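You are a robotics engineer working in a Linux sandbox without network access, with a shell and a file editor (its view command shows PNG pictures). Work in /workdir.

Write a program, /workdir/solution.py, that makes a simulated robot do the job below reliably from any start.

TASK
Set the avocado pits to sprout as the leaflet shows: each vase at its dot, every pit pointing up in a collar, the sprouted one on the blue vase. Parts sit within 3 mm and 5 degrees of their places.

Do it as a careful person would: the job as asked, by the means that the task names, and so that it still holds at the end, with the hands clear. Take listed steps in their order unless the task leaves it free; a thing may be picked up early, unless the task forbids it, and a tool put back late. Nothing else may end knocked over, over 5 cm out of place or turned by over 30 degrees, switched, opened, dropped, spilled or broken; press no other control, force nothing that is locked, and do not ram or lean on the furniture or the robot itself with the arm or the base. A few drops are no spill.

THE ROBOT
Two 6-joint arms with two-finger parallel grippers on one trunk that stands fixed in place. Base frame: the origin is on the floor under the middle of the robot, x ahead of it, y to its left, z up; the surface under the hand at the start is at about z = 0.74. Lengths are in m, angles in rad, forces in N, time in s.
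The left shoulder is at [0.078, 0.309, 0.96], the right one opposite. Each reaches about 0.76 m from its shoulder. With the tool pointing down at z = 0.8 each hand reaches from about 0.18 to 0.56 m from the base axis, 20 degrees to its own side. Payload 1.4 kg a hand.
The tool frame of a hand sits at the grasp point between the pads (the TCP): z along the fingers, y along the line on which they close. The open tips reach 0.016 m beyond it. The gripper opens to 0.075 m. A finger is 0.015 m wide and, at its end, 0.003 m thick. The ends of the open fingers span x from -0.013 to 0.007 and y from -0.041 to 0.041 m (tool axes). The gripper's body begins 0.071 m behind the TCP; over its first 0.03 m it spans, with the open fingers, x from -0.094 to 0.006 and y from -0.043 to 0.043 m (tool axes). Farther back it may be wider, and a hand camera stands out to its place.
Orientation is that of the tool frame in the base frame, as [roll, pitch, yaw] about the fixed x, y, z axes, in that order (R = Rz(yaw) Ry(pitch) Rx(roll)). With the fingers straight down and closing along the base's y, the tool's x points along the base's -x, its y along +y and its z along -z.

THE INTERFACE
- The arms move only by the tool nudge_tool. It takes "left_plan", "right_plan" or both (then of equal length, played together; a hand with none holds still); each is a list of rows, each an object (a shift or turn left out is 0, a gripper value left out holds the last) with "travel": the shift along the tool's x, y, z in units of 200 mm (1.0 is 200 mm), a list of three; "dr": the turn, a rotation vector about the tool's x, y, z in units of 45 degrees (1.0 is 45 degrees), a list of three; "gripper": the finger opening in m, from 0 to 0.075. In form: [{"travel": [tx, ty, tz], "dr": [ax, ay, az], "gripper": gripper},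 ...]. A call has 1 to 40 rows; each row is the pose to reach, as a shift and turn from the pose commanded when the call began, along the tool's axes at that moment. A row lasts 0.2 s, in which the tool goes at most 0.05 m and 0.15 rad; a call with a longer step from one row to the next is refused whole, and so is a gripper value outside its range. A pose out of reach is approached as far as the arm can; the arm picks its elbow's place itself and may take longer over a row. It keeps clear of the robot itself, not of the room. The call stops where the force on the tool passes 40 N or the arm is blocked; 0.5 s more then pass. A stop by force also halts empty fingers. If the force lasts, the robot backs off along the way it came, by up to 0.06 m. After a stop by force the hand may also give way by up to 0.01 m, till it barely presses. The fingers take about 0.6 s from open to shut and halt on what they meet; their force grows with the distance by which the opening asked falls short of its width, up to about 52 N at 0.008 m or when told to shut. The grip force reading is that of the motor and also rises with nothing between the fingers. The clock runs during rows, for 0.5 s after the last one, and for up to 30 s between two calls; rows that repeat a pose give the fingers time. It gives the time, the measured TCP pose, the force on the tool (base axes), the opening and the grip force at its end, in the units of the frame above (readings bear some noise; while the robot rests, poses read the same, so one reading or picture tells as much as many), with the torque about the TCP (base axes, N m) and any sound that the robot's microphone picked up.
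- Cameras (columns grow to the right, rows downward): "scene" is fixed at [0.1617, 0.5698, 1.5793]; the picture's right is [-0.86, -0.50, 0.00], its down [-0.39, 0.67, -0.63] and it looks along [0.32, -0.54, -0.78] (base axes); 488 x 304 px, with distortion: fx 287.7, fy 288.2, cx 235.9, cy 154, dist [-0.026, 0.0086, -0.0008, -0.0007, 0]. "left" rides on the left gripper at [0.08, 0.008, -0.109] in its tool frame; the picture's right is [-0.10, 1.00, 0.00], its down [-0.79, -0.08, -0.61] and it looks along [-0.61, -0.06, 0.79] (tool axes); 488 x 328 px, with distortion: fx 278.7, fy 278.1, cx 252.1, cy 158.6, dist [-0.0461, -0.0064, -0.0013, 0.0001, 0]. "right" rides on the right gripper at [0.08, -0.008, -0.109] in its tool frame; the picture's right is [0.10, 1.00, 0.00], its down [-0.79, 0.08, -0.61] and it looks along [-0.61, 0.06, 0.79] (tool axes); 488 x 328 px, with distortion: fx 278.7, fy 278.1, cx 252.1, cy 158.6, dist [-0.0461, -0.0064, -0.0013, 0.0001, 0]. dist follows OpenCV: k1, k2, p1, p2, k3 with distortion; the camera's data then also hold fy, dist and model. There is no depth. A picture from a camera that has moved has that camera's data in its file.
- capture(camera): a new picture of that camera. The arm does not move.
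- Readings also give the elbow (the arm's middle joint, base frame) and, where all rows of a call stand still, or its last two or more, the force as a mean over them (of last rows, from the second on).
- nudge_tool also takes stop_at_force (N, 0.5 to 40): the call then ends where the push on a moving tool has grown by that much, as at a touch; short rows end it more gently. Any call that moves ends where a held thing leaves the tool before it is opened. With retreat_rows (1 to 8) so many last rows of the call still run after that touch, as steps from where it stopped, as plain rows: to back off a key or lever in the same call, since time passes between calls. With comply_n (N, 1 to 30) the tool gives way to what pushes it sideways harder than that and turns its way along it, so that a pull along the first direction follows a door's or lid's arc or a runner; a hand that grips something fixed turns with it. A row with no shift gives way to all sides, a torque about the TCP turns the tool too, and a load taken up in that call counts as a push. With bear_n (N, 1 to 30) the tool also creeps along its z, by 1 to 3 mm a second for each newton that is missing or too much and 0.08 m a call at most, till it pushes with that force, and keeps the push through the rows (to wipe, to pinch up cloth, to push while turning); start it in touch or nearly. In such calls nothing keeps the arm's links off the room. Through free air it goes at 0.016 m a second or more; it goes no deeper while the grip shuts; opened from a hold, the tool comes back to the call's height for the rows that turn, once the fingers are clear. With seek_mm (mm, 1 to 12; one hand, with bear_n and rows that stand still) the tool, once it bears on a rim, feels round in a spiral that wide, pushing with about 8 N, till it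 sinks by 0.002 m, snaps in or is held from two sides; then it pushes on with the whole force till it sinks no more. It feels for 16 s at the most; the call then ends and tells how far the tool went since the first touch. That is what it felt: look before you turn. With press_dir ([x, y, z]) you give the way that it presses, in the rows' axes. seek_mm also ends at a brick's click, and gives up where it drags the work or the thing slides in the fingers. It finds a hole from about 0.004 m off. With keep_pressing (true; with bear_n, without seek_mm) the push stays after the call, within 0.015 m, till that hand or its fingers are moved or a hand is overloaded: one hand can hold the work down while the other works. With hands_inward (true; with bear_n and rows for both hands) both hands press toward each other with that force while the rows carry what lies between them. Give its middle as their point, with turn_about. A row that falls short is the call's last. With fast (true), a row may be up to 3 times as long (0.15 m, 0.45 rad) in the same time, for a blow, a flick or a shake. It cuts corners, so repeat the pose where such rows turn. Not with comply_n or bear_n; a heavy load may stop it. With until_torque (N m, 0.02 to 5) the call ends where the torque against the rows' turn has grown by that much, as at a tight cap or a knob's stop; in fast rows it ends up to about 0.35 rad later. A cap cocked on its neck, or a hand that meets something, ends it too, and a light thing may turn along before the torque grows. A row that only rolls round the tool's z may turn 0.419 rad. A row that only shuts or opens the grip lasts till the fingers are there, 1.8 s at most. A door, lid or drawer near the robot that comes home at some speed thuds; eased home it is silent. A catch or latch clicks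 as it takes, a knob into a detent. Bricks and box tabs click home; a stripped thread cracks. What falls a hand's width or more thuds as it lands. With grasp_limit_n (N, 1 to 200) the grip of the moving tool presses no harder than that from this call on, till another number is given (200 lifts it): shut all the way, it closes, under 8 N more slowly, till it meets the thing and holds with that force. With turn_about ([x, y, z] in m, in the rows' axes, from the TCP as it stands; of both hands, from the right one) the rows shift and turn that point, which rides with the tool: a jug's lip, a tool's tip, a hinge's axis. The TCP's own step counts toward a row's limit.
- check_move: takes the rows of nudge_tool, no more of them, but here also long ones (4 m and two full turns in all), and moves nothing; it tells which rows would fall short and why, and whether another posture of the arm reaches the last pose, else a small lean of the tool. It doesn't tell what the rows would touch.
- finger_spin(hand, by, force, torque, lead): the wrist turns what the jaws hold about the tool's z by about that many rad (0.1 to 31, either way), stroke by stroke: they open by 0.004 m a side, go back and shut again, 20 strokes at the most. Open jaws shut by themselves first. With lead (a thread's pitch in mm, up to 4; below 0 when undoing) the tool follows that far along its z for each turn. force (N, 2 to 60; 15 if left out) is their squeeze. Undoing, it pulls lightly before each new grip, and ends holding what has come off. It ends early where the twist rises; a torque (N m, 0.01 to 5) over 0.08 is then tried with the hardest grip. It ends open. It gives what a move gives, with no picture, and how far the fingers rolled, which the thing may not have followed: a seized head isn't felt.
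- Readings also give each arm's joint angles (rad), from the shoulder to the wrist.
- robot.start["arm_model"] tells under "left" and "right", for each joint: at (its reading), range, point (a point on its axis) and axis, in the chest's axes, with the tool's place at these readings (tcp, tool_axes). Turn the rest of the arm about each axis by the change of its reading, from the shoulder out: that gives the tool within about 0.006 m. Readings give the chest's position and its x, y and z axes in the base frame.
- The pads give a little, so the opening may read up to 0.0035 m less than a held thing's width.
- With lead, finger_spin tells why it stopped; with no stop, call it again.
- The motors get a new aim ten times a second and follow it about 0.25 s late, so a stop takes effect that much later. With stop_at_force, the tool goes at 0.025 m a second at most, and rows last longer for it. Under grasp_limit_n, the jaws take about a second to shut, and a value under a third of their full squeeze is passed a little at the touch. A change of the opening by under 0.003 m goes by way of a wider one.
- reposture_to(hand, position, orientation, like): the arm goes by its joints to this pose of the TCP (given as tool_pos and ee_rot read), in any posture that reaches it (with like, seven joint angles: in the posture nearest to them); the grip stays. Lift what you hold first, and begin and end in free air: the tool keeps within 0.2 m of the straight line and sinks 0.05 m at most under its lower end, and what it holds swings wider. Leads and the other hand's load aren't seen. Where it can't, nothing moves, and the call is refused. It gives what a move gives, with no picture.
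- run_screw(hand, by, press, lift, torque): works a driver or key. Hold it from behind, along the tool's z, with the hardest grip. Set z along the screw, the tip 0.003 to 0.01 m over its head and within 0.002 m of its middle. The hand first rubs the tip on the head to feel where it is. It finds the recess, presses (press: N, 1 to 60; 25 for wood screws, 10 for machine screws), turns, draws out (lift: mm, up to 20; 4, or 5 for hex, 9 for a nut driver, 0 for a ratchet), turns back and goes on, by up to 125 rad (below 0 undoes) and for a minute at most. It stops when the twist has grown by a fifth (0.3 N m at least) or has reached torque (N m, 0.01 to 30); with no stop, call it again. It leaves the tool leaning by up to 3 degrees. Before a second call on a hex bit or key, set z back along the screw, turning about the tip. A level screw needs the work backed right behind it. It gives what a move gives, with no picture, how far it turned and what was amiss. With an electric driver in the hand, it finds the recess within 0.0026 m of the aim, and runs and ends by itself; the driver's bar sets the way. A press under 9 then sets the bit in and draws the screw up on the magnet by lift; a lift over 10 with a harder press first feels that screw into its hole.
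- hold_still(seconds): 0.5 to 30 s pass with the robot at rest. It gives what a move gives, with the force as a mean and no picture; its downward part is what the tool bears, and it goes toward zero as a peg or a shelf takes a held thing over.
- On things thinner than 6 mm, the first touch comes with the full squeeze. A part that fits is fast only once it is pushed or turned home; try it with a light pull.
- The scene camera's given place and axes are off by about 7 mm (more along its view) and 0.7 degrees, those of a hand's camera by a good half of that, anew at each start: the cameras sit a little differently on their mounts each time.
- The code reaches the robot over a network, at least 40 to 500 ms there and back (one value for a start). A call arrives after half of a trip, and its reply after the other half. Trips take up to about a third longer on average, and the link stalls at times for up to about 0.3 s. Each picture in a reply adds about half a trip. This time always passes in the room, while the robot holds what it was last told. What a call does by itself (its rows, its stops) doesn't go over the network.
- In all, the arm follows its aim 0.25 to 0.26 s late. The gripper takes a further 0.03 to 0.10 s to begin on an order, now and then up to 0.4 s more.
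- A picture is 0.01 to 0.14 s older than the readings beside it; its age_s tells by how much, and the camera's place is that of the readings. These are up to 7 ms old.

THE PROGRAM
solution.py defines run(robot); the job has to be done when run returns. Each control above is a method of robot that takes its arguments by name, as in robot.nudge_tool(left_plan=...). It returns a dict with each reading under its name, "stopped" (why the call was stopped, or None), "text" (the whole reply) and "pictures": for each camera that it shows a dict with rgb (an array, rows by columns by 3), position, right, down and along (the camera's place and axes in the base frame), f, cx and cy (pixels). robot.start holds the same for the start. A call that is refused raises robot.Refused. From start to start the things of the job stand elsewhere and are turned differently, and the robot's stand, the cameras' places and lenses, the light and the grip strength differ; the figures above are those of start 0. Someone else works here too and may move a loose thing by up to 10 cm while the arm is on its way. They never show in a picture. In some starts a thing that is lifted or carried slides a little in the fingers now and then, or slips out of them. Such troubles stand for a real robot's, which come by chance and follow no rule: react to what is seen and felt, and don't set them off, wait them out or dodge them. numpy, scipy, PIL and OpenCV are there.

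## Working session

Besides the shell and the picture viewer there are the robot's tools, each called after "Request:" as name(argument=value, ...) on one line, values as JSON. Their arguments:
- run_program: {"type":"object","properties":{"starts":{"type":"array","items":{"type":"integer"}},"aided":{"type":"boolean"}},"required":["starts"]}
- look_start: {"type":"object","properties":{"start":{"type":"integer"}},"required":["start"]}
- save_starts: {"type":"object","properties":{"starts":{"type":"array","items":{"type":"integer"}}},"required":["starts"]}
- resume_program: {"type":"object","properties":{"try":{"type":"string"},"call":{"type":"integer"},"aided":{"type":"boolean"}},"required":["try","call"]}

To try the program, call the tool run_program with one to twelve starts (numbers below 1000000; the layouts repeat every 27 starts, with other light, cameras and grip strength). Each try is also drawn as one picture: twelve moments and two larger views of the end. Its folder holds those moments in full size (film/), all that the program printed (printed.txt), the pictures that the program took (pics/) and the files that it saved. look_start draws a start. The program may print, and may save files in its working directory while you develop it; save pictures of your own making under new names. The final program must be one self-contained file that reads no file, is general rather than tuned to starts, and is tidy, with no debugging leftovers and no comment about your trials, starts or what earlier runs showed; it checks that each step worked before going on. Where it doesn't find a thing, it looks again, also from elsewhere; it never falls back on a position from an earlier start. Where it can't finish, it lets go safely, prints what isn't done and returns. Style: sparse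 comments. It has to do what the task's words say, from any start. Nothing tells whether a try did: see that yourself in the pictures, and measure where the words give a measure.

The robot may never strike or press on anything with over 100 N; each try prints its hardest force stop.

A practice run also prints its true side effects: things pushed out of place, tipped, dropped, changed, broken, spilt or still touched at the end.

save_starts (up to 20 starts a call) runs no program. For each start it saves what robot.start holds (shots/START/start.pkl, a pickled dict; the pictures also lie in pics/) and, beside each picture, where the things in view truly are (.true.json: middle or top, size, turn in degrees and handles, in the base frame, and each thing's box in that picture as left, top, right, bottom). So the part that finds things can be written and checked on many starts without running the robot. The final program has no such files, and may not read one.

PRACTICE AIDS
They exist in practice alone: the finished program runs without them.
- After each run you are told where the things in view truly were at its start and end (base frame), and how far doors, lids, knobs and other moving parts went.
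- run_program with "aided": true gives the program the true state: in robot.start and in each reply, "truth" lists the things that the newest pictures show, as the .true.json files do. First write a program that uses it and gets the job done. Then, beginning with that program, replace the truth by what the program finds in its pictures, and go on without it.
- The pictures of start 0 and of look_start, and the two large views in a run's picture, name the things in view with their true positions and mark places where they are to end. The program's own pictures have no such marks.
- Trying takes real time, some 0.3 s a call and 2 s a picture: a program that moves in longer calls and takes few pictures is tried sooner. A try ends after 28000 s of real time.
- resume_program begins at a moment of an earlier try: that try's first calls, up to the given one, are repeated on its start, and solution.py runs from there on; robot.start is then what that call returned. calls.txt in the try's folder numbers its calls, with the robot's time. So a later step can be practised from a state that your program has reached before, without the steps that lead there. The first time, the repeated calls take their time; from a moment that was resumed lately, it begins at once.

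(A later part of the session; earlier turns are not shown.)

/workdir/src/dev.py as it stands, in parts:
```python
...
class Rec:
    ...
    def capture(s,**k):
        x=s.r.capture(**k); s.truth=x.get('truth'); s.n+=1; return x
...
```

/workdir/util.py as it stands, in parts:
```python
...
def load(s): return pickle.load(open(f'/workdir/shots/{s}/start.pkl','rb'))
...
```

```bash
cd /workdir; ls runs/038_start1000 runs/038_start1000/film | head -40; head -5 runs/038_start1000/calls.txt | cut -c1-250; cat judge.py; cat sheet.py
```

```text
runs/038_start1000:
calls.txt
film
film.png
pics
printed.txt
solution.py

runs/038_start1000/film:
00_0s.png
01_25s.png
02_62s.png
03_101s.png
04_128s.png
05_167s.png
06_231s.png
07_290s.png
08_366s.png
09_455s.png
10_600s.png
11_745s.png
1 4.1 s nudge_tool
2 6.8 s nudge_tool
3 9.6 s nudge_tool
4 9.9 s capture
5 11.9 s nudge_tool
import sys,pickle,numpy as np
sys.path.insert(0,'/workdir/src')
from job import *
for d in sys.argv[1:]:
    L,shots,cal=pickle.load(open(f'runs/{d}/log.pkl','rb')); T=shots[-1]['truth'] or []
    for s in shots[::-1][:3]:
        T=T+[t for t in s['truth'] or [] if not any(u['name']==t['name'] and np.allclose(u.get('centre',0),t.get('centre',0),atol=.01) for u in T)]
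    b=[t for t in T if 'block' in t['name']]
    if not b: print(d,'no block'); continue
    b=b[0]; a=np.radians(b['yaw']); out=[]
    for k,n in zip((-1,0,1),VASES):
        c=np.array(b['centre'][:2])+k*.095*np.array([np.cos(a),np.sin(a)])
        st=sorted([t for t in T if 'centre' in t and any(w in t['name'] for w in ('sprouting','collar','pit')) and np.linalg.norm(t['centre'][:2]-c)<.02],key=lambda t:t['centre'][2])
        out.append(n[0]+': '+' '.join('%s%.0fmm/%d°'%(t['name'][0],np.linalg.norm(t['centre'][:2]-c)*1e3,t.get('tilt',0)) for t in st))
    print(d,' | '.join(out))
import sys,glob,cv2,numpy as np
fs=[]
for a in sys.argv[1:]:
    if '_' in a: d=a
    else: fs.append(f'runs/{d}/fit{int(a):03d}.jpg')
ims=[cv2.imread(f) for f in fs]
c=2 if len(ims)<=4 else 3
k=.75 if c==2 else .6
ims=[cv2.resize(i,None,fx=k,fy=k,interpolation=cv2.INTER_AREA) for i in ims]
ims+=[ims[0]*0]*(-len(ims)%c)
cv2.imwrite('v/sheet.png',np.vstack([np.hstack(ims[i:i+c]) for i in range(0,len(ims),c)]))
```

View /workdir/runs/038_start1008/film.png

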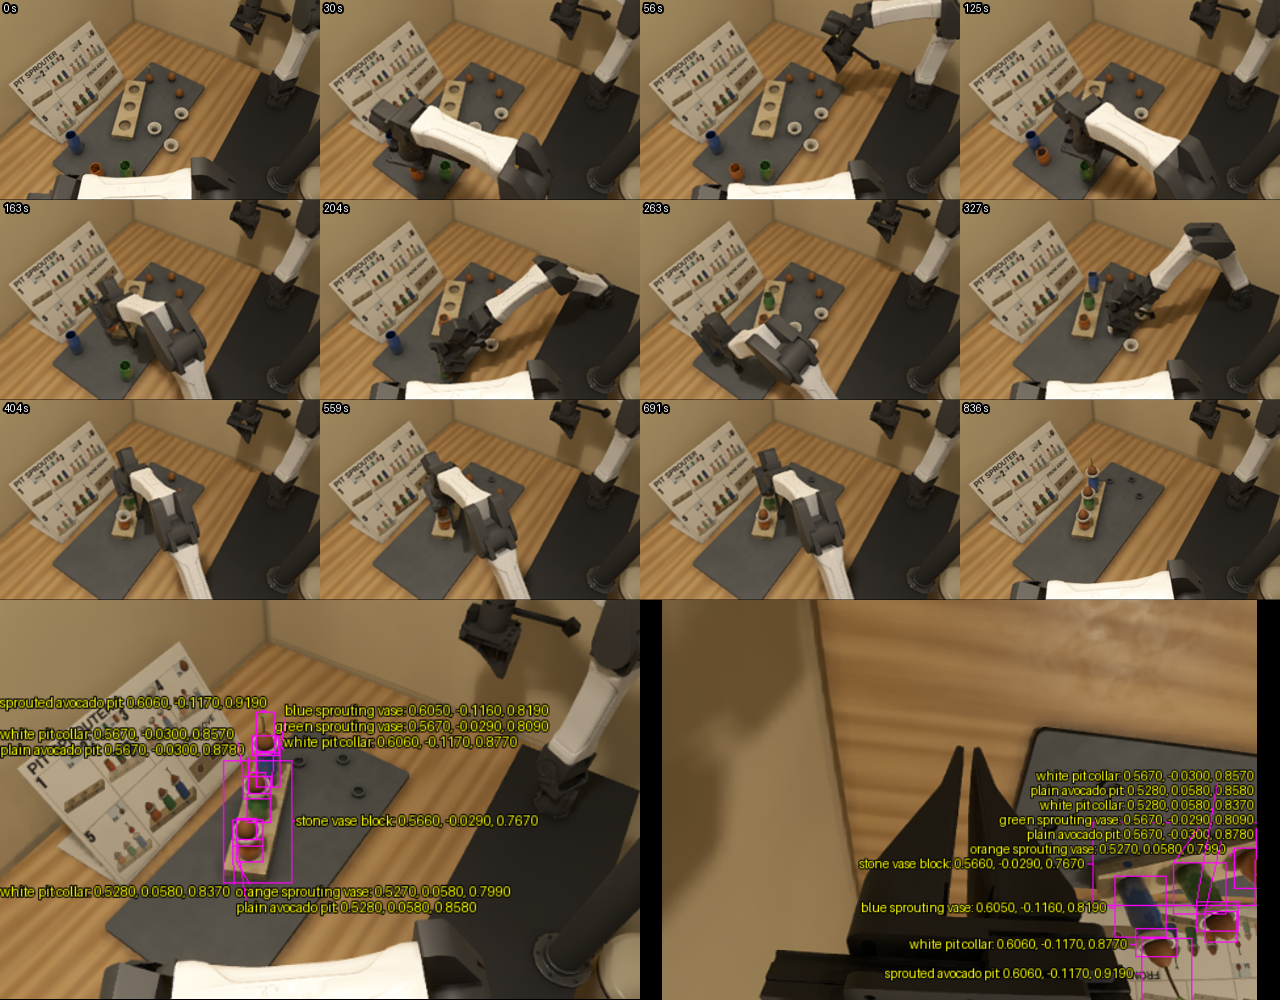

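```bash
cd /workdir; cat > m38.py <<'EOF'
import numpy as np
D={1000:((.539,.061,-91),[(.54,.156),(.539,.06),(.537,-.034)],[(.541,.157),(.54,.06),(.537,-.034)],[(.541,.157),(.54,.06),(.538,-.034)]),
1001:((.557,.124,97),[(.569,.03),(.557,.125),(.545,.218)],[(.569,.03),(.558,.125),(.544,.219)],[(.569,.03),(.558,.125),(.543,.219)]),
1002:((.591,.084,-101),[(.609,.178),(.592,.084),(.573,-.009)],[(.608,.178),(.593,.085),(.573,-.01)],[(.608,.178),(.593,.085),(.574,-.01)]),
1003:((.62,.035,-86),[(.614,.129),(.621,.036),(.626,-.06)],[(.613,.128),(.621,.037),(.625,-.061)],[(.613,.128),(.621,.037),(.626,-.06)]),
1004:((.605,-.05,-90),[(.605,.045),(.605,-.049),(.605,-.145)],[(.605,.045),(.606,-.049),(.605,-.144)],[(.605,.045),(.606,-.049),(.605,-.144)]),
1005:((.555,.044,-90),[(.555,.14),(.556,.044),(.555,-.05)],[(.556,.14),(.556,.044),(.556,-.049)],[(.556,.14),(.556,.044),(.556,-.049)]),
1006:((.546,.033,88),[(.543,-.061),(.545,.034),(.548,.128)],[(.543,-.06),(.545,.034),(.547,.128)],[(.544,-.06),(.546,.034),(.547,.127)]),
1007:((.583,.16,95),[(.59,.065),(.584,.16),(.575,.255)],[(.591,.066),(.583,.161),(.576,.256)],[(.591,.065),(.583,.161),(.575,.256)]),
1008:((.566,-.029,-66),[(.527,.058),(.567,-.029),(.605,-.116)],[(.528,.058),(.567,-.03),(.606,-.117)],[(.528,.058),(.567,-.03),(.606,-.117)]),
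1009:((.625,.095,-85),[(.618,.189),(.626,.095),(.633,.002)],[(.619,.189),(.626,.095),(.632,.002)],[(.619,.189),(.626,.095),(.633,.002)]),
1010:((.543,.122,-95),[(.55,.216),(.542,.122),(.534,.026)],[(.551,.216),(.543,.121),(.535,.025)],[(.551,.216),(.543,.121),(.536,.025)]),
1011:((.578,.115,-106),[(.603,.206),(.577,.115),(.552,.024)],[(.603,.205),(.579,.116),(.552,.025)],[(.603,.205),(.579,.116),(.553,.025)])}
for s,(b,*L) in D.items():
    a=np.radians(b[2]); c=np.array(b[:2])+np.array([-1,0,1])[:,None]*.095*np.array([np.cos(a),np.sin(a)])
    print(s,[np.round(np.linalg.norm(np.array(l)-c,axis=1)*1e3,1).tolist() for l in L])
EOF
python m38.py; cut -d' ' -f4- runs/038_start*/calls.txt | sort | uniq -c; ls runs/038_start1000/pics | tail -8; for d in runs/038_start10*; do echo -n "$d: "; ls $d/pics/*.png | sed 's/.*_//;s/\(.\).*/\1/' | tr -d '\n'; echo; done
```

```text
1000 [[0.7, 1.0, 0.3], [1.1, 1.4, 0.3], [1.1, 1.4, 0.7]]
1001 [[0.5, 1.0, 0.5], [0.5, 1.4, 1.6], [0.5, 1.4, 2.5]]
1002 [[0.8, 1.0, 0.3], [1.4, 2.2, 0.8], [1.4, 2.2, 1.4]]
1003 [[1.0, 1.4, 0.7], [1.8, 2.2, 2.0], [1.8, 2.2, 0.7]]
1004 [[0.0, 1.0, 0.0], [0.0, 1.4, 1.0], [0.0, 1.4, 1.0]]
1005 [[1.0, 1.0, 1.0], [1.4, 1.0, 2.2], [1.4, 1.0, 2.2]]
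1006 [[1.0, 1.4, 1.3], [2.0, 1.4, 2.3], [2.3, 1.0, 2.5]]
1007 [[1.3, 1.0, 0.5], [0.7, 1.0, 1.9], [0.5, 1.0, 1.4]]
1008 [[0.4, 1.0, 0.4], [0.7, 1.4, 1.8], [0.7, 1.4, 1.8]]
1009 [[1.4, 1.0, 1.7], [2.4, 1.0, 2.1], [2.4, 1.0, 1.7]]
1010 [[1.4, 1.0, 1.5], [0.7, 1.0, 2.4], [0.7, 1.0, 2.7]]
1011 [[1.2, 1.0, 0.4], [1.8, 1.4, 1.3], [1.8, 1.4, 1.8]]
   1211 capture
   3598 nudge_tool
423_right.json
423_right.png
425_right.json
425_right.png
427_right.json
427_right.png
429_right.json
429_right.png
runs/038_start1000: lrsrrlllllllrrrrrrrlllllllrrrrrrrlllllllllllllllllllllrrrrrrrrrrrrrrlllllllllrrrrrrrrrrrrrrrrrrrrrr
runs/038_start1001: lrsrrlllllllrrrrrlllllllllllllllllllllllllllllllllllllllllllllllllllrrrrrrrlllllllllllrrrrrrrlllllllllll
runs/038_start1002: lrsrrlllllllrrrrrllllllllllllllllllllllllllllllllllllllllrrrrrrrlllllllllrrrrrrrrrrrrrrrrrrrr
runs/038_start1003: lrsrrlllllllrrrrrllrrlllllllrrrrrrrrrrllllllllllllllrrrrrrrllllllllllllllrrrrrrrlllllllllllrrrrrrrrrlllllllllllrrrrrrrrrrr
runs/038_start1004: lrsrrlllllllrrrrrlllllllrrrrrrrllllllllllllllrrrrrrrrrrrrrrrrrrrrrrrlllllllllrrrrrrrrrrrrrrrrrrrr
runs/038_start1005: lrsrrlllllllrrrrrlllllllllllllllllllllllllllllllllllllllllllllrrrrrrrrrrrrrrlllllllllrrrrrrrrrrrrrrrrrrrr
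runs/038_start1006: lrsrrlllllllrrrrrlllllllllllllllllllllllllllllllllllllllllllllllllllllllllllrrrrrrrrrrrrrrrrllllll
runs/038_start1007: lrsrrlllllllrrrrrlllllllllllllllllllllllllllllllllllllllllllllllllllllllllllllllllllllllllllllllllllllllllllll
runs/038_start1008: lrsrrlllllllrrrrrllrrlllllllllllllrrrrrrrrrrlllllllrrrrrrrlllllllrrrrrrrrrrrrrrrrlllllllllrrrrrrrrrlllllllllrrrrrrrrrrrrrrrrrrrr
runs/038_start1009: lrsrrlllllllrrrrrrrrrllllllllllllllllllllllllllllllllllllllrrrrrrrlllllllllrrrrrrrllllllllllllllllllrrrrrrrrrrr
runs/038_start1010: lrsrrlllllllrrrrrlllllllllllllllllllllllllllllllllllllllllllllllllllrrrrrrrllllrrrrrrrrrllll
runs/038_start1011: lrsrrlllllllrrrrrlllllllllllllllllllllllllllllllllllrrrrrrrlllllllllrrrrrrrllrrrrrrrrrll
```

```bash
cd /workdir; cp solution.py final_v1.py; md5sum solution.py; cat > measure_stub.py <<'EOF'
import numpy as np
def run(robot):
    robot.hold_still(seconds=5)
    T = robot.capture(camera='scene')['truth']
    b = [t for t in T if 'block' in t['name']][0]
    a = np.radians(b['yaw'])
    for k in (-1, 0, 1):
        c = np.array(b['centre'][:2]) + k * .095 * np.array([np.cos(a), np.sin(a)])
        st = sorted([t for t in T if 'centre' in t and any(w in t['name'] for w in ('sprouting', 'collar', 'pit')) and np.linalg.norm(t['centre'][:2] - c) < .02], key=lambda t: t['centre'][2])
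        print(' | '.join('%s %.1fmm tilt %s' % (t['name'].split()[0], np.linalg.norm(t['centre'][:2] - c) * 1e3, t.get('tilt')) for t in st))
    print(st[-1])
EOF
cp measure_stub.py solution.py; for d in runs/038_start10*; do echo $d $(tail -1 $d/calls.txt); done
```

```text
32c1a6e8a549b565f2f47a42a111915e  solution.py
runs/038_start1000 384 745.2 s nudge_tool
runs/038_start1001 420 751.9 s nudge_tool
runs/038_start1002 366 677.2 s nudge_tool
runs/038_start1003 469 827.9 s nudge_tool
runs/038_start1004 412 767.8 s nudge_tool
runs/038_start1005 372 682.9 s nudge_tool
runs/038_start1006 387 710.7 s nudge_tool
runs/038_start1007 376 667.1 s nudge_tool
runs/038_start1008 483 836.4 s nudge_tool
runs/038_start1009 439 861.0 s nudge_tool
runs/038_start1010 329 604.5 s nudge_tool
runs/038_start1011 372 768.0 s nudge_tool
```

Request:
resume_program(try="038_start1010", call=329, aided=true)

```text
start 1010: the program ran to its end; ended at 610 s after 2 calls; force stops 0; side effects: none; picture: runs/039_start1010/film.png
truly, at the start (base frame, m): stone vase block middle [0.543, 0.122, 0.767], turned -95.0 degrees; orange sprouting vase middle [0.486, 0.352, 0.787], turned 172.0 degrees; white pit collar middle [0.374, 0.179, 0.765], turned 88.0 degrees; plain avocado pit middle [0.423, -0.163, 0.781], turned -92.0 degrees; green sprouting vase middle [0.373, 0.293, 0.797], turned 10.0 degrees; white pit collar middle [0.338, 0.016, 0.754], turned 136.0 degrees; plain avocado pit middle [0.501, -0.231, 0.781], turned -92.0 degrees; blue sprouting vase middle [0.557, 0.4, 0.795], turned 108.0 degrees; white pit collar middle [0.424, -0.003, 0.765], turned 69.0 degrees; sprouted avocado pit middle [0.583, -0.168, 0.801], turned -92.0 degrees; short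 slate board middle [0.508, 0.044, 0.751], turned -91.0 degrees
truly, at the end (base frame, m): stone vase block middle [0.543, 0.122, 0.767], turned -95.0 degrees; orange sprouting vase middle [0.55, 0.216, 0.799], turned 163.0 degrees; white pit collar middle [0.543, 0.121, 0.857], turned 86.0 degrees; plain avocado pit middle [0.551, 0.216, 0.858], turned -53.0 degrees; green sprouting vase middle [0.542, 0.122, 0.809], turned -12.0 degrees; white pit collar middle [0.535, 0.025, 0.877], turned 126.0 degrees; plain avocado pit middle [0.543, 0.121, 0.878], turned -59.0 degrees; blue sprouting vase middle [0.534, 0.026, 0.819], turned 71.0 degrees; white pit collar middle [0.551, 0.216, 0.837], turned 100.0 degrees; sprouted avocado pit middle [0.536, 0.025, 0.919], turned -69.0 degrees; red tape gun middle [0.374, 0.719, 0.769], turned 10.0 degrees
orange 1.4mm tilt 0 | white 0.7mm tilt 0 | plain 0.7mm tilt 1
green 1.0mm tilt 0 | white 1.0mm tilt 0 | plain 1.0mm tilt 3
blue 1.5mm tilt 0 | white 2.4mm tilt 0 | sprouted 2.7mm tilt 1
{'name': 'sprouted avocado pit', 'centre': [0.536, 0.025, 0.919], 'size': [0.036, 0.036, 0.085], 'yaw': -69.0, 'tilt': 1, 'foot_top_z': [0.876, 0.962]}
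```

Request:
resume_program(try="038_start1000", call=384, aided=true)

```text
start 1000: the program ran to its end; ended at 752 s after 2 calls; force stops 0; side effects: none; picture: runs/040_start1000/film.png
truly, at the start (base frame, m): stone vase block middle [0.539, 0.061, 0.767], turned -91.0 degrees; orange sprouting vase middle [0.548, 0.346, 0.787], turned -116.0 degrees; white pit collar middle [0.383, 0.157, 0.765], turned -3.0 degrees; plain avocado pit middle [0.426, -0.148, 0.781], turned -91.0 degrees; green sprouting vase middle [0.378, 0.271, 0.797], turned -34.0 degrees; white pit collar middle [0.446, 0.038, 0.765], turned -120.0 degrees; plain avocado pit middle [0.505, -0.214, 0.781], turned -91.0 degrees; blue sprouting vase middle [0.636, 0.34, 0.807], turned 8.0 degrees; white pit collar middle [0.34, -0.048, 0.754], turned 128.0 degrees; sprouted avocado pit middle [0.587, -0.15, 0.801], turned -91.0 degrees; short slate board middle [0.509, 0.061, 0.751], turned -91.0 degrees
truly, at the end (base frame, m): stone vase block middle [0.539, 0.061, 0.767], turned -91.0 degrees; orange sprouting vase middle [0.54, 0.156, 0.799], turned -134.0 degrees; white pit collar middle [0.54, 0.06, 0.857], turned -16.0 degrees; plain avocado pit middle [0.541, 0.157, 0.858], turned -63.0 degrees; green sprouting vase middle [0.539, 0.06, 0.809], turned -58.0 degrees; white pit collar middle [0.541, 0.157, 0.837], turned -106.0 degrees; plain avocado pit middle [0.54, 0.06, 0.878], turned -66.0 degrees; blue sprouting vase middle [0.537, -0.034, 0.819], turned -16.0 degrees; white pit collar middle [0.537, -0.034, 0.877], turned 135.0 degrees; sprouted avocado pit middle [0.538, -0.034, 0.919], turned -82.0 degrees; red tape gun middle [0.374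, 0.719, 0.769], turned 10.0 degrees
orange 0.7mm tilt 0 | white 1.1mm tilt 0 | plain 1.1mm tilt 0
green 1.0mm tilt 0 | white 1.4mm tilt 0 | plain 1.4mm tilt 1
white 0.3mm tilt 0 | sprouted 0.7mm tilt 2
{'name': 'sprouted avocado pit', 'centre': [0.538, -0.034, 0.919], 'size': [0.036, 0.036, 0.085], 'yaw': -82.0, 'tilt': 2, 'foot_top_z': [0.875, 0.962]}
```

Request:
resume_program(try="038_start1001", call=420, aided=true)

```text
start 1001: the program ran to its end; ended at 758 s after 2 calls; force stops 0; side effects: none; picture: runs/041_start1001/film.png
truly, at the start (base frame, m): stone vase block middle [0.557, 0.124, 0.767], turned 97.0 degrees; orange sprouting vase middle [0.496, 0.314, 0.787], turned 180.0 degrees; white pit collar middle [0.352, 0.095, 0.754], turned -40.0 degrees; plain avocado pit middle [0.438, -0.169, 0.781], turned -90.0 degrees; green sprouting vase middle [0.391, 0.24, 0.797], turned 26.0 degrees; white pit collar middle [0.448, 0.048, 0.765], turned 30.0 degrees; plain avocado pit middle [0.518, -0.235, 0.781], turned -90.0 degrees; blue sprouting vase middle [0.608, 0.363, 0.807], turned 170.0 degrees; white pit collar middle [0.335, -0.013, 0.753], turned 105.0 degrees; sprouted avocado pit middle [0.598, -0.17, 0.801], turned -90.0 degrees; short slate board middle [0.518, 0.04, 0.751], turned -90.0 degrees
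truly, at the end (base frame, m): stone vase block middle [0.557, 0.124, 0.767], turned 97.0 degrees; orange sprouting vase middle [0.569, 0.03, 0.799], turned 153.0 degrees; white pit collar middle [0.544, 0.219, 0.877], turned -39.0 degrees; plain avocado pit middle [0.569, 0.03, 0.858], turned -65.0 degrees; green sprouting vase middle [0.557, 0.125, 0.809], turned 19.0 degrees; white pit collar middle [0.569, 0.03, 0.837], turned 33.0 degrees; plain avocado pit middle [0.558, 0.125, 0.878], turned -124.0 degrees; blue sprouting vase middle [0.545, 0.218, 0.819], turned 151.0 degrees; white pit collar middle [0.558, 0.125, 0.857], turned 127.0 degrees; sprouted avocado pit middle [0.543, 0.219, 0.919], turned -81.0 degrees; red tape gun middle [0.374, 0.719, 0.769], turned 10.0 degrees
orange 0.5mm tilt 0 | white 0.5mm tilt 0 | plain 0.5mm tilt 1
green 1.0mm tilt 0 | white 1.4mm tilt 0 | plain 1.4mm tilt 0
blue 0.5mm tilt 0 | white 1.6mm tilt 0 | sprouted 2.5mm tilt 2
{'name': 'sprouted avocado pit', 'centre': [0.543, 0.219, 0.919], 'size': [0.036, 0.036, 0.085], 'yaw': -81.0, 'tilt': 2, 'foot_top_z': [0.875, 0.962]}
```

Request:
resume_program(try="038_start1002", call=366, aided=true)

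```text
start 1002: the program ran to its end; ended at 683 s after 2 calls; force stops 0; side effects: none; picture: runs/042_start1002/film.png
truly, at the start (base frame, m): stone vase block middle [0.591, 0.084, 0.767], turned -101.0 degrees; orange sprouting vase middle [0.482, 0.449, 0.764], turned 7.0 degrees; white pit collar middle [0.384, 0.161, 0.765], turned 50.0 degrees; plain avocado pit middle [0.445, -0.16, 0.781], turned -90.0 degrees; green sprouting vase middle [0.501, 0.312, 0.797], turned 55.0 degrees; white pit collar middle [0.471, 0.043, 0.765], turned 169.0 degrees; plain avocado pit middle [0.525, -0.225, 0.781], turned -90.0 degrees; blue sprouting vase middle [0.757, 0.346, 0.764], turned -91.0 degrees; white pit collar middle [0.437, -0.078, 0.765], turned -143.0 degrees; sprouted avocado pit middle [0.606, -0.16, 0.801], turned -90.0 degrees; short slate board middle [0.525, 0.05, 0.751], turned -90.0 degrees
truly, at the end (base frame, m): stone vase block middle [0.591, 0.084, 0.767], turned -101.0 degrees; orange sprouting vase middle [0.609, 0.178, 0.799], turned -168.0 degrees; white pit collar middle [0.573, -0.01, 0.877], turned 19.0 degrees; plain avocado pit middle [0.608, 0.178, 0.858], turned -94.0 degrees; green sprouting vase middle [0.592, 0.084, 0.809], turned 34.0 degrees; white pit collar middle [0.608, 0.178, 0.837], turned -173.0 degrees; plain avocado pit middle [0.593, 0.085, 0.878], turned -65.0 degrees; blue sprouting vase middle [0.573, -0.009, 0.819], turned -126.0 degrees; white pit collar middle [0.593, 0.085, 0.857], turned -123.0 degrees; sprouted avocado pit middle [0.574, -0.01, 0.919], turned -71.0 degrees
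orange 0.8mm tilt 0 | white 1.4mm tilt 0 | plain 1.4mm tilt 1
green 1.0mm tilt 0 | white 2.2mm tilt 0 | plain 2.2mm tilt 1
white 0.8mm tilt 0 | sprouted 1.4mm tilt 2
{'name': 'sprouted avocado pit', 'centre': [0.574, -0.01, 0.919], 'size': [0.036, 0.036, 0.085], 'yaw': -71.0, 'tilt': 2, 'foot_top_z': [0.875, 0.962]}
```

Request:
resume_program(try="038_start1003", call=469, aided=true)

```text
start 1003: the program ran to its end; ended at 834 s after 2 calls; force stops 0; side effects: none; picture: runs/043_start1003/film.png
truly, at the start (base frame, m): stone vase block middle [0.62, 0.035, 0.767], turned -86.0 degrees; orange sprouting vase middle [0.505, 0.344, 0.787], turned 65.0 degrees; white pit collar middle [0.438, 0.126, 0.765], turned -102.0 degrees; plain avocado pit middle [0.445, -0.16, 0.781], turned -90.0 degrees; green sprouting vase middle [0.336, 0.211, 0.785], turned 151.0 degrees; white pit collar middle [0.379, 0.013, 0.765], turned 20.0 degrees; plain avocado pit middle [0.526, -0.225, 0.781], turned -90.0 degrees; blue sprouting vase middle [0.6, 0.281, 0.807], turned 94.0 degrees; white pit collar middle [0.471, -0.085, 0.765], turned -132.0 degrees; sprouted avocado pit middle [0.606, -0.16, 0.801], turned -90.0 degrees; short slate board middle [0.525, 0.05, 0.751], turned -90.0 degrees
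truly, at the end (base frame, m): stone vase block middle [0.62, 0.035, 0.767], turned -86.0 degrees; orange sprouting vase middle [0.614, 0.129, 0.799], turned 37.0 degrees; white pit collar middle [0.625, -0.061, 0.877], turned -128.0 degrees; plain avocado pit middle [0.613, 0.128, 0.858], turned -84.0 degrees; green sprouting vase middle [0.621, 0.036, 0.809], turned 123.0 degrees; white pit collar middle [0.613, 0.128, 0.837], turned 43.0 degrees; plain avocado pit middle [0.621, 0.037, 0.878], turned -70.0 degrees; blue sprouting vase middle [0.626, -0.06, 0.819], turned 76.0 degrees; white pit collar middle [0.621, 0.037, 0.857], turned -116.0 degrees; sprouted avocado pit middle [0.626, -0.06, 0.919], turned -77.0 degrees
orange 1.0mm tilt 0 | white 1.8mm tilt 0 | plain 1.8mm tilt 2
green 1.4mm tilt 0 | white 2.2mm tilt 0 | plain 2.2mm tilt 2
blue 0.7mm tilt 0 | white 2.0mm tilt 0 | sprouted 0.7mm tilt 2
{'name': 'sprouted avocado pit', 'centre': [0.626, -0.06, 0.919], 'size': [0.036, 0.036, 0.085], 'yaw': -77.0, 'tilt': 2, 'foot_top_z': [0.875, 0.962]}
```

Request:
resume_program(try="038_start1004", call=412, aided=true)

```text
start 1004: the program ran to its end; ended at 774 s after 2 calls; force stops 0; side effects: none; picture: runs/044_start1004/film.png
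truly, at the start (base frame, m): stone vase block middle [0.605, -0.05, 0.767], turned -90.0 degrees; orange sprouting vase middle [0.538, 0.236, 0.787], turned 103.0 degrees; white pit collar middle [0.401, 0.061, 0.753], turned 12.0 degrees; plain avocado pit middle [0.495, -0.26, 0.781], turned -90.0 degrees; green sprouting vase middle [0.452, 0.182, 0.797], turned 94.0 degrees; white pit collar middle [0.429, -0.063, 0.765], turned 129.0 degrees; plain avocado pit middle [0.575, -0.325, 0.781], turned -90.0 degrees; blue sprouting vase middle [0.658, 0.243, 0.807], turned 6.0 degrees; white pit collar middle [0.409, -0.17, 0.759], turned -23.0 degrees; sprouted avocado pit middle [0.656, -0.26, 0.801], turned -90.0 degrees; red tape gun middle [0.424, 0.619, 0.769], turned 10.0 degrees; brown carton right bottom flap middle [0.265, 0.79, 0.744], turned to -0.0 degrees (shut 90.0, open 0.0); brown carton right wall middle [0.35, 0.79, 0.744], turned to 2.0 degrees (shut 90.0, open 0.0)
truly, at the end (base frame, m): stone vase block middle [0.605, -0.05, 0.767], turned -90.0 degrees; orange sprouting vase middle [0.605, 0.045, 0.799], turned 109.0 degrees; white pit collar middle [0.606, -0.049, 0.857], turned 17.0 degrees; plain avocado pit middle [0.606, -0.049, 0.878], turned -74.0 degrees; green sprouting vase middle [0.605, -0.049, 0.809], turned 68.0 degrees; white pit collar middle [0.605, 0.045, 0.837], turned 145.0 degrees; plain avocado pit middle [0.605, 0.045, 0.858], turned -72.0 degrees; blue sprouting vase middle [0.605, -0.145, 0.819], turned -10.0 degrees; white pit collar middle [0.605, -0.144, 0.877], turned -121.0 degrees; sprouted avocado pit middle [0.605, -0.144, 0.919], turned -67.0 degrees; red tape gun middle [0.424, 0.619, 0.769], turned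 10.0 degrees; brown carton right bottom flap middle [0.265, 0.79, 0.744], turned to -0.0 degrees (shut 90.0, open 0.0)
truly, parts that move: brown carton right bottom flap turns from 90 (shut) to 0 (open) degrees: -0 at the start, -0 to -0 on the way, -0 at the end; brown carton right wall turns from 90 (shut) to 0 (open) degrees: 2 at the start, 2 to 2 on the way, 2 at the end
orange 0.0mm tilt 0 | white 0.0mm tilt 0 | plain 0.0mm tilt 0
green 1.0mm tilt 0 | white 1.4mm tilt 0 | plain 1.4mm tilt 2
blue 0.0mm tilt 0 | white 1.0mm tilt 0 | sprouted 1.0mm tilt 1
{'name': 'sprouted avocado pit', 'centre': [0.605, -0.144, 0.919], 'size': [0.036, 0.036, 0.085], 'yaw': -67.0, 'tilt': 1, 'foot_top_z': [0.876, 0.962]}
```

Request:
resume_program(try="038_start1005", call=372, aided=true)

```text
start 1005: the program ran to its end; ended at 689 s after 2 calls; force stops 0; side effects: none; picture: runs/045_start1005/film.png
truly, at the start (base frame, m): stone vase block middle [0.555, 0.044, 0.767], turned -90.0 degrees; orange sprouting vase middle [0.513, 0.41, 0.775], turned 89.0 degrees; white pit collar middle [0.359, 0.22, 0.758], turned 130.0 degrees; plain avocado pit middle [0.444, -0.165, 0.781], turned -91.0 degrees; green sprouting vase middle [0.441, 0.24, 0.797], turned -90.0 degrees; white pit collar middle [0.386, 0.048, 0.765], turned -172.0 degrees; plain avocado pit middle [0.523, -0.231, 0.781], turned -91.0 degrees; blue sprouting vase middle [0.592, 0.463, 0.764], turned -177.0 degrees; white pit collar middle [0.462, -0.05, 0.765], turned -126.0 degrees; sprouted avocado pit middle [0.604, -0.166, 0.801], turned -91.0 degrees; red tape gun middle [0.374, 0.719, 0.769], turned 10.0 degrees
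truly, at the end (base frame, m): stone vase block middle [0.555, 0.044, 0.767], turned -90.0 degrees; orange sprouting vase middle [0.555, 0.14, 0.799], turned 52.0 degrees; white pit collar middle [0.556, -0.049, 0.877], turned 123.0 degrees; plain avocado pit middle [0.556, 0.14, 0.858], turned -59.0 degrees; green sprouting vase middle [0.556, 0.044, 0.809], turned -108.0 degrees; white pit collar middle [0.556, 0.14, 0.837], turned -150.0 degrees; plain avocado pit middle [0.556, 0.044, 0.878], turned -65.0 degrees; blue sprouting vase middle [0.555, -0.05, 0.819], turned 33.0 degrees; white pit collar middle [0.556, 0.044, 0.857], turned -120.0 degrees; sprouted avocado pit middle [0.556, -0.049, 0.919], turned -73.0 degrees; red tape gun middle [0.374, 0.719, 0.769], turned 10.0 degrees
truly, parts that move: brown carton right top flap turns from 90 (shut) to 0 (open) degrees: -0 at the start, -0 to -0 on the way, -0 at the end; brown carton right wall turns from 90 (shut) to 0 (open) degrees: 2 at the start, 2 to 2 on the way, 2 at the end; brown carton back top flap turns from 90 (shut) to 0 (open) degrees: 0 at the start, 0 to 0 on the way, 0 at the end
orange 1.0mm tilt 0 | white 1.4mm tilt 0 | plain 1.4mm tilt 0
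green 1.0mm tilt 0 | white 1.0mm tilt 0 | plain 1.0mm tilt 1
blue 1.0mm tilt 0 | white 2.2mm tilt 0 | sprouted 2.2mm tilt 1
{'name': 'sprouted avocado pit', 'centre': [0.556, -0.049, 0.919], 'size': [0.036, 0.036, 0.085], 'yaw': -73.0, 'tilt': 1, 'foot_top_z': [0.876, 0.962]}
```

Request:
resume_program(try="038_start1006", call=387, aided=true)

```text
start 1006: the program ran to its end; ended at 717 s after 2 calls; force stops 0; side effects: none; picture: runs/046_start1006/film.png
truly, at the start (base frame, m): stone vase block middle [0.546, 0.033, 0.767], turned 88.0 degrees; orange sprouting vase middle [0.51, 0.293, 0.787], turned 127.0 degrees; white pit collar middle [0.378, 0.118, 0.765], turned -38.0 degrees; plain avocado pit middle [0.446, -0.21, 0.781], turned -90.0 degrees; green sprouting vase middle [0.423, 0.226, 0.797], turned -46.0 degrees; white pit collar middle [0.38, 0.028, 0.765], turned 58.0 degrees; plain avocado pit middle [0.526, -0.275, 0.781], turned -90.0 degrees; blue sprouting vase middle [0.647, 0.409, 0.763], turned 179.0 degrees; white pit collar middle [0.335, -0.071, 0.753], turned -168.0 degrees; sprouted avocado pit middle [0.606, -0.21, 0.801], turned -90.0 degrees; red tape gun middle [0.374, 0.669, 0.769], turned 10.0 degrees
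truly, at the end (base frame, m): stone vase block middle [0.546, 0.033, 0.767], turned 88.0 degrees; orange sprouting vase middle [0.543, -0.061, 0.799], turned 105.0 degrees; white pit collar middle [0.547, 0.128, 0.877], turned -26.0 degrees; plain avocado pit middle [0.544, -0.06, 0.858], turned -76.0 degrees; green sprouting vase middle [0.545, 0.034, 0.809], turned -63.0 degrees; white pit collar middle [0.543, -0.06, 0.837], turned 63.0 degrees; plain avocado pit middle [0.546, 0.034, 0.878], turned -55.0 degrees; blue sprouting vase middle [0.548, 0.128, 0.819], turned 159.0 degrees; white pit collar middle [0.545, 0.034, 0.857], turned -145.0 degrees; sprouted avocado pit middle [0.547, 0.127, 0.919], turned -56.0 degrees; red tape gun middle [0.374, 0.669, 0.769], turned 10.0 degrees
orange 1.0mm tilt 0 | white 2.0mm tilt 0 | plain 2.3mm tilt 2
green 1.4mm tilt 0 | white 1.4mm tilt 0 | plain 1.0mm tilt 1
blue 1.3mm tilt 0 | white 2.3mm tilt 0 | sprouted 2.5mm tilt 3
{'name': 'sprouted avocado pit', 'centre': [0.547, 0.127, 0.919], 'size': [0.036, 0.036, 0.085], 'yaw': -56.0, 'tilt': 3, 'foot_top_z': [0.875, 0.962]}
```

Request:
resume_program(try="038_start1007", call=376, aided=true)

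```text
start 1007: the program ran to its end; ended at 673 s after 2 calls; force stops 0; side effects: none; picture: runs/047_start1007/film.png
truly, at the start (base frame, m): stone vase block middle [0.583, 0.16, 0.767], turned 95.0 degrees; orange sprouting vase middle [0.5, 0.418, 0.787], turned 92.0 degrees; white pit collar middle [0.36, 0.259, 0.759], turned 76.0 degrees; plain avocado pit middle [0.445, -0.11, 0.781], turned -90.0 degrees; green sprouting vase middle [0.44, 0.295, 0.797], turned -90.0 degrees; white pit collar middle [0.354, 0.14, 0.759], turned 151.0 degrees; plain avocado pit middle [0.525, -0.175, 0.781], turned -90.0 degrees; blue sprouting vase middle [0.622, 0.521, 0.764], turned 5.0 degrees; white pit collar middle [0.459, -0.001, 0.765], turned 141.0 degrees; sprouted avocado pit middle [0.606, -0.11, 0.801], turned -90.0 degrees; short slate board middle [0.525, 0.1, 0.751], turned -90.0 degrees
truly, at the end (base frame, m): stone vase block middle [0.583, 0.16, 0.767], turned 95.0 degrees; orange sprouting vase middle [0.59, 0.065, 0.799], turned 48.0 degrees; white pit collar middle [0.583, 0.161, 0.857], turned -53.0 degrees; plain avocado pit middle [0.591, 0.065, 0.858], turned -62.0 degrees; green sprouting vase middle [0.584, 0.16, 0.809], turned -105.0 degrees; white pit collar middle [0.576, 0.256, 0.877], turned 60.0 degrees; plain avocado pit middle [0.583, 0.161, 0.878], turned -55.0 degrees; blue sprouting vase middle [0.575, 0.255, 0.819], turned -150.0 degrees; white pit collar middle [0.591, 0.066, 0.837], turned 157.0 degrees; sprouted avocado pit middle [0.575, 0.256, 0.919], turned -12.0 degrees; red tape gun middle [0.374, 0.769, 0.769], turned 10.0 degrees
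orange 1.3mm tilt 0 | white 0.7mm tilt 0 | plain 0.5mm tilt 2
green 1.0mm tilt 0 | white 1.0mm tilt 0 | plain 1.0mm tilt 2
blue 0.5mm tilt 0 | white 1.9mm tilt 0 | sprouted 1.4mm tilt 2
{'name': 'sprouted avocado pit', 'centre': [0.575, 0.256, 0.919], 'size': [0.036, 0.036, 0.085], 'yaw': -12.0, 'tilt': 2, 'foot_top_z': [0.875, 0.962]}
```

Request:
resume_program(try="038_start1008", call=483, aided=true)

```text
start 1008: the program ran to its end; ended at 842 s after 2 calls; force stops 0; side effects: none; picture: runs/048_start1008/film.png
truly, at the start (base frame, m): stone vase block middle [0.566, -0.029, 0.767], turned -66.0 degrees; orange sprouting vase middle [0.491, 0.271, 0.787], turned -122.0 degrees; white pit collar middle [0.334, 0.027, 0.753], turned 126.0 degrees; plain avocado pit middle [0.428, -0.208, 0.781], turned -92.0 degrees; green sprouting vase middle [0.405, 0.216, 0.797], turned 99.0 degrees; white pit collar middle [0.424, 0.003, 0.765], turned -92.0 degrees; plain avocado pit middle [0.506, -0.275, 0.781], turned -92.0 degrees; blue sprouting vase middle [0.626, 0.232, 0.807], turned 142.0 degrees; white pit collar middle [0.369, -0.118, 0.765], turned 27.0 degrees; sprouted avocado pit middle [0.589, -0.212, 0.801], turned -92.0 degrees; red tape gun middle [0.374, 0.669, 0.769], turned 10.0 degrees
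truly, at the end (base frame, m): stone vase block middle [0.566, -0.029, 0.767], turned -66.0 degrees; orange sprouting vase middle [0.527, 0.058, 0.799], turned -137.0 degrees; white pit collar middle [0.606, -0.117, 0.877], turned 104.0 degrees; plain avocado pit middle [0.567, -0.03, 0.878], turned -49.0 degrees; green sprouting vase middle [0.567, -0.029, 0.809], turned 69.0 degrees; white pit collar middle [0.528, 0.058, 0.837], turned -91.0 degrees; plain avocado pit middle [0.528, 0.058, 0.858], turned -79.0 degrees; blue sprouting vase middle [0.605, -0.116, 0.819], turned 109.0 degrees; white pit collar middle [0.567, -0.03, 0.857], turned 44.0 degrees; sprouted avocado pit middle [0.606, -0.117, 0.919], turned -86.0 degrees; red tape gun middle [0.374, 0.669, 0.769], turned 10.0 degrees
orange 0.4mm tilt 0 | white 0.7mm tilt 0 | plain 0.7mm tilt 2
green 1.0mm tilt 0 | white 1.4mm tilt 0 | plain 1.4mm tilt 1
blue 0.4mm tilt 0 | white 1.8mm tilt 0 | sprouted 1.8mm tilt 1
{'name': 'sprouted avocado pit', 'centre': [0.606, -0.117, 0.919], 'size': [0.036, 0.036, 0.085], 'yaw': -86.0, 'tilt': 1, 'foot_top_z': [0.876, 0.962]}
```

Request:
resume_program(try="038_start1009", call=439, aided=true)

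```text
start 1009: the program ran to its end; ended at 867 s after 2 calls; force stops 0; side effects: none; picture: runs/049_start1009/film.png
truly, at the start (base frame, m): stone vase block middle [0.625, 0.095, 0.767], turned -85.0 degrees; orange sprouting vase middle [0.525, 0.32, 0.787], turned -90.0 degrees; white pit collar middle [0.461, 0.088, 0.765], turned -171.0 degrees; plain avocado pit middle [0.445, -0.16, 0.781], turned -90.0 degrees; green sprouting vase middle [0.481, 0.251, 0.797], turned -166.0 degrees; white pit collar middle [0.356, 0.041, 0.759], turned 23.0 degrees; plain avocado pit middle [0.526, -0.225, 0.781], turned -90.0 degrees; blue sprouting vase middle [0.653, 0.354, 0.807], turned 103.0 degrees; white pit collar middle [0.45, -0.089, 0.765], turned -80.0 degrees; sprouted avocado pit middle [0.606, -0.16, 0.801], turned -90.0 degrees; red tape gun middle [0.374, 0.719, 0.769], turned 10.0 degrees
truly, at the end (base frame, m): stone vase block middle [0.625, 0.095, 0.767], turned -85.0 degrees; orange sprouting vase middle [0.618, 0.189, 0.799], turned -57.0 degrees; white pit collar middle [0.619, 0.189, 0.837], turned -145.0 degrees; plain avocado pit middle [0.619, 0.189, 0.858], turned -10.0 degrees; green sprouting vase middle [0.626, 0.095, 0.809], turned -177.0 degrees; white pit collar middle [0.632, 0.002, 0.877], turned -117.0 degrees; plain avocado pit middle [0.626, 0.095, 0.878], turned -83.0 degrees; blue sprouting vase middle [0.633, 0.002, 0.819], turned 81.0 degrees; white pit collar middle [0.626, 0.095, 0.857], turned -61.0 degrees; sprouted avocado pit middle [0.633, 0.002, 0.919], turned -73.0 degrees; red tape gun middle [0.374, 0.719, 0.769], turned 10.0 degrees
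orange 1.4mm tilt 0 | white 2.4mm tilt 0 | plain 2.4mm tilt 1
green 1.0mm tilt 0 | white 1.0mm tilt 0 | plain 1.0mm tilt 1
blue 1.7mm tilt 0 | white 2.1mm tilt 0 | sprouted 1.7mm tilt 2
{'name': 'sprouted avocado pit', 'centre': [0.633, 0.002, 0.919], 'size': [0.036, 0.036, 0.085], 'yaw': -73.0, 'tilt': 2, 'foot_top_z': [0.876, 0.962]}
```

Request:
resume_program(try="038_start1011", call=372, aided=true)

```text
start 1011: the program ran to its end; ended at 775 s after 2 calls; force stops 0; side effects: none; picture: runs/050_start1011/film.png
truly, at the start (base frame, m): stone vase block middle [0.578, 0.115, 0.767], turned -106.0 degrees; orange sprouting vase middle [0.509, 0.348, 0.787], turned 160.0 degrees; white pit collar middle [0.397, 0.202, 0.765], turned 47.0 degrees; plain avocado pit middle [0.445, -0.16, 0.781], turned -90.0 degrees; green sprouting vase middle [0.382, 0.293, 0.797], turned 135.0 degrees; white pit collar middle [0.403, 0.078, 0.765], turned -139.0 degrees; plain avocado pit middle [0.525, -0.225, 0.781], turned -90.0 degrees; blue sprouting vase middle [0.589, 0.368, 0.807], turned -44.0 degrees; white pit collar middle [0.343, -0.076, 0.753], turned -11.0 degrees; sprouted avocado pit middle [0.606, -0.16, 0.801], turned -90.0 degrees; short slate board middle [0.525, 0.05, 0.751], turned -90.0 degrees
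truly, at the end (base frame, m): stone vase block middle [0.578, 0.115, 0.767], turned -106.0 degrees; orange sprouting vase middle [0.603, 0.206, 0.799], turned 151.0 degrees; white pit collar middle [0.552, 0.025, 0.877], turned 19.0 degrees; plain avocado pit middle [0.603, 0.205, 0.858], turned -46.0 degrees; green sprouting vase middle [0.577, 0.115, 0.809], turned 111.0 degrees; white pit collar middle [0.603, 0.205, 0.837], turned -118.0 degrees; plain avocado pit middle [0.579, 0.116, 0.878], turned -62.0 degrees; blue sprouting vase middle [0.552, 0.024, 0.819], turned -84.0 degrees; white pit collar middle [0.579, 0.116, 0.857], turned 7.0 degrees; sprouted avocado pit middle [0.553, 0.025, 0.919], turned -68.0 degrees
orange 1.2mm tilt 0 | white 1.8mm tilt 0 | plain 1.8mm tilt 1
green 1.0mm tilt 0 | white 1.4mm tilt 0 | plain 1.4mm tilt 1
blue 0.4mm tilt 0 | white 1.3mm tilt 0 | sprouted 1.8mm tilt 1
{'name': 'sprouted avocado pit', 'centre': [0.553, 0.025, 0.919], 'size': [0.036, 0.036, 0.085], 'yaw': -68.0, 'tilt': 1, 'foot_top_z': [0.876, 0.962]}
```

```bash
cd /workdir; cp final_v1.py solution.py; md5sum solution.py
```

```text
32c1a6e8a549b565f2f47a42a111915e  solution.py
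```

```bash
cd /workdir; md5sum solution.py final_v1.py runs/038_start1000/solution.py; cat runs/038_start1000/pics/425_right.json | tr -d ' \n' | cut -c1-500; echo
cat > sweeps.py <<'EOF'
import sys,glob,json,os,numpy as np
for d in sys.argv[1:]:
    P=[]
    for f in sorted(glob.glob(d+'/pics/*.json'),key=lambda f:int(os.path.basename(f).split('_')[0])):
        n,cam=os.path.basename(f)[:-5].split('_')
        j=json.load(open(f))
        if int(n): P.append((int(n),cam,np.array(j['position']),np.array(j['along'])))
    ref=P[4:14]
    m=[any(p[1]==r[1] and np.linalg.norm(p[2]-r[2])<.05 and p[3]@r[3]>.97 for r in ref) for p in P]
    s=''.join(p[1][0].upper() if k else p[1][0] for p,k in zip(P,m))
    hits=[P[i][0] for i in range(14,len(P)-5) if sum(m[i:i+6])>=5 and not sum(m[i-1:i+5])>=5]
    print(d[5:],s,'resweep at',hits)
EOF
python sweeps.py runs/038_start10*
```

```text
32c1a6e8a549b565f2f47a42a111915e  solution.py
32c1a6e8a549b565f2f47a42a111915e  final_v1.py
32c1a6e8a549b565f2f47a42a111915e  runs/038_start1000/solution.py
{"position":[0.3963,-0.1703,0.9909],"right":[-0.8748,0.4841,-0.0209],"down":[0.0825,0.1914,0.978],"along":[0.4775,0.8539,-0.2074],"f":278.7,"cx":252.1,"cy":158.6,"fy":278.1,"dist":[-0.0461,-0.0064,-0.0013,0.0001,0],"model":"radial","age_s":0.04}

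038_start1000 rrllLLLLLRRRRRrrlllllllrrrrrrrlllllllllllllllllllllrrrrrrrrrrrrrrlllllllllrrrrrrrrrrrrrrrrrrrrrr resweep at []
038_start1001 rrllLLLLLRRRRRlllllllllllllllllllllllllllllllllllllllllllllllllllrrrrrrrlllllllllllrrrrrrrlllllllllll resweep at []
038_start1002 rrllLLLLLRRRRRllllllllllllllllllllllllllllllllllllllllrrrrrrrlllllllllrrrrrrrrrrrrrrrrrrrr resweep at []
038_start1003 rrllLLLLLRRRRRllrrlllllllrrrrrrrrrrlllllllllLLLLLRRRRRrrllllllllllllllrrrrrrrlllllllllllrrrrrrrrrlllllllllllrrrrrrrrrrr resweep at [180]
038_start1004 rrllLLLLLRRRRRlllllllrrrrrrrllllllllllllllrrrrrrrrrrrrrrrrrrrrrrrlllllllllrrrrrrrrrrrrrrrrrrrr resweep at []
038_start1005 rrllLLLLLRRRRRlllllllllllllllllllllllllllllllllllllllllllllrrrrrrrrrrrrrrlllllllllrrrrrrrrrrrrrrrrrrrr resweep at []
038_start1006 rrllLLLLLRRRRRlllllllllllllllllllllllllllllllllllllllllllllllllllllllllllrrrrrrrrrrrrrrrrllllll resweep at []
038_start1007 rrllLLLLLRRRRRlllllllllllllllllllllllllllllllllllllllllllllllllllllllllllllllllllllllllllllllllllllllllllll resweep at []
038_start1008 rrllLLLLLRRRRRllrrlllllllllllllrrrrrrrrrrlllllllrrrrrrrlllllllrrrrrrrrrrrrrrrrlllllllllrrrrrrrrrlllllllllrrrrrrrrrrrrrrrrrrrr resweep at []
038_start1009 rrllLLLLLRRRRRrrrrllllllllllllllllllllllllllllllllllllllrrrrrrrlllllllllrrrrrrrllllllllllllllllllrrrrrrrrrrr resweep at []
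038_start1010 rrllLLLLLRRRRRllllllllllllllllllllllllllllLllllllllllllllllllllllrrrrrrrllllrrrrrrrrrllll resweep at []
038_start1011 rrllLLLLLRRRRRlllllllllllllllllllllllllllllllllllrrrrrrrlllllllllrrrrrrrllrrrrrrrrrll resweep at []
```

```bash
cd /workdir; cat > around.py <<'EOF'
import sys,glob,os,cv2,numpy as np
d,n=sys.argv[1],int(sys.argv[2]); a,b=(int(sys.argv[3]),int(sys.argv[4])) if sys.argv[3:] else (4,2)
F=sorted(glob.glob(f'runs/{d}/pics/*.png'),key=lambda f:int(os.path.basename(f).split('_')[0]))
i=[k for k,f in enumerate(F) if int(os.path.basename(f).split('_')[0])>=n][0]
ims=[]
for f in F[i-a:i+b]:
    im=np.ascontiguousarray(cv2.resize(cv2.imread(f),(400,269))[::-1,::-1]); cv2.putText(im,os.path.basename(f),(5,18),0,.55,(255,0,255),2); ims.append(im)
ims+=[ims[0]*0]*(-len(ims)%3)
cv2.imwrite('v/around.png',np.vstack([np.hstack(ims[k:k+3]) for k in range(0,len(ims),3)]))
EOF
python around.py 038_start1003 180 5 4
```

```text
(no output)
```

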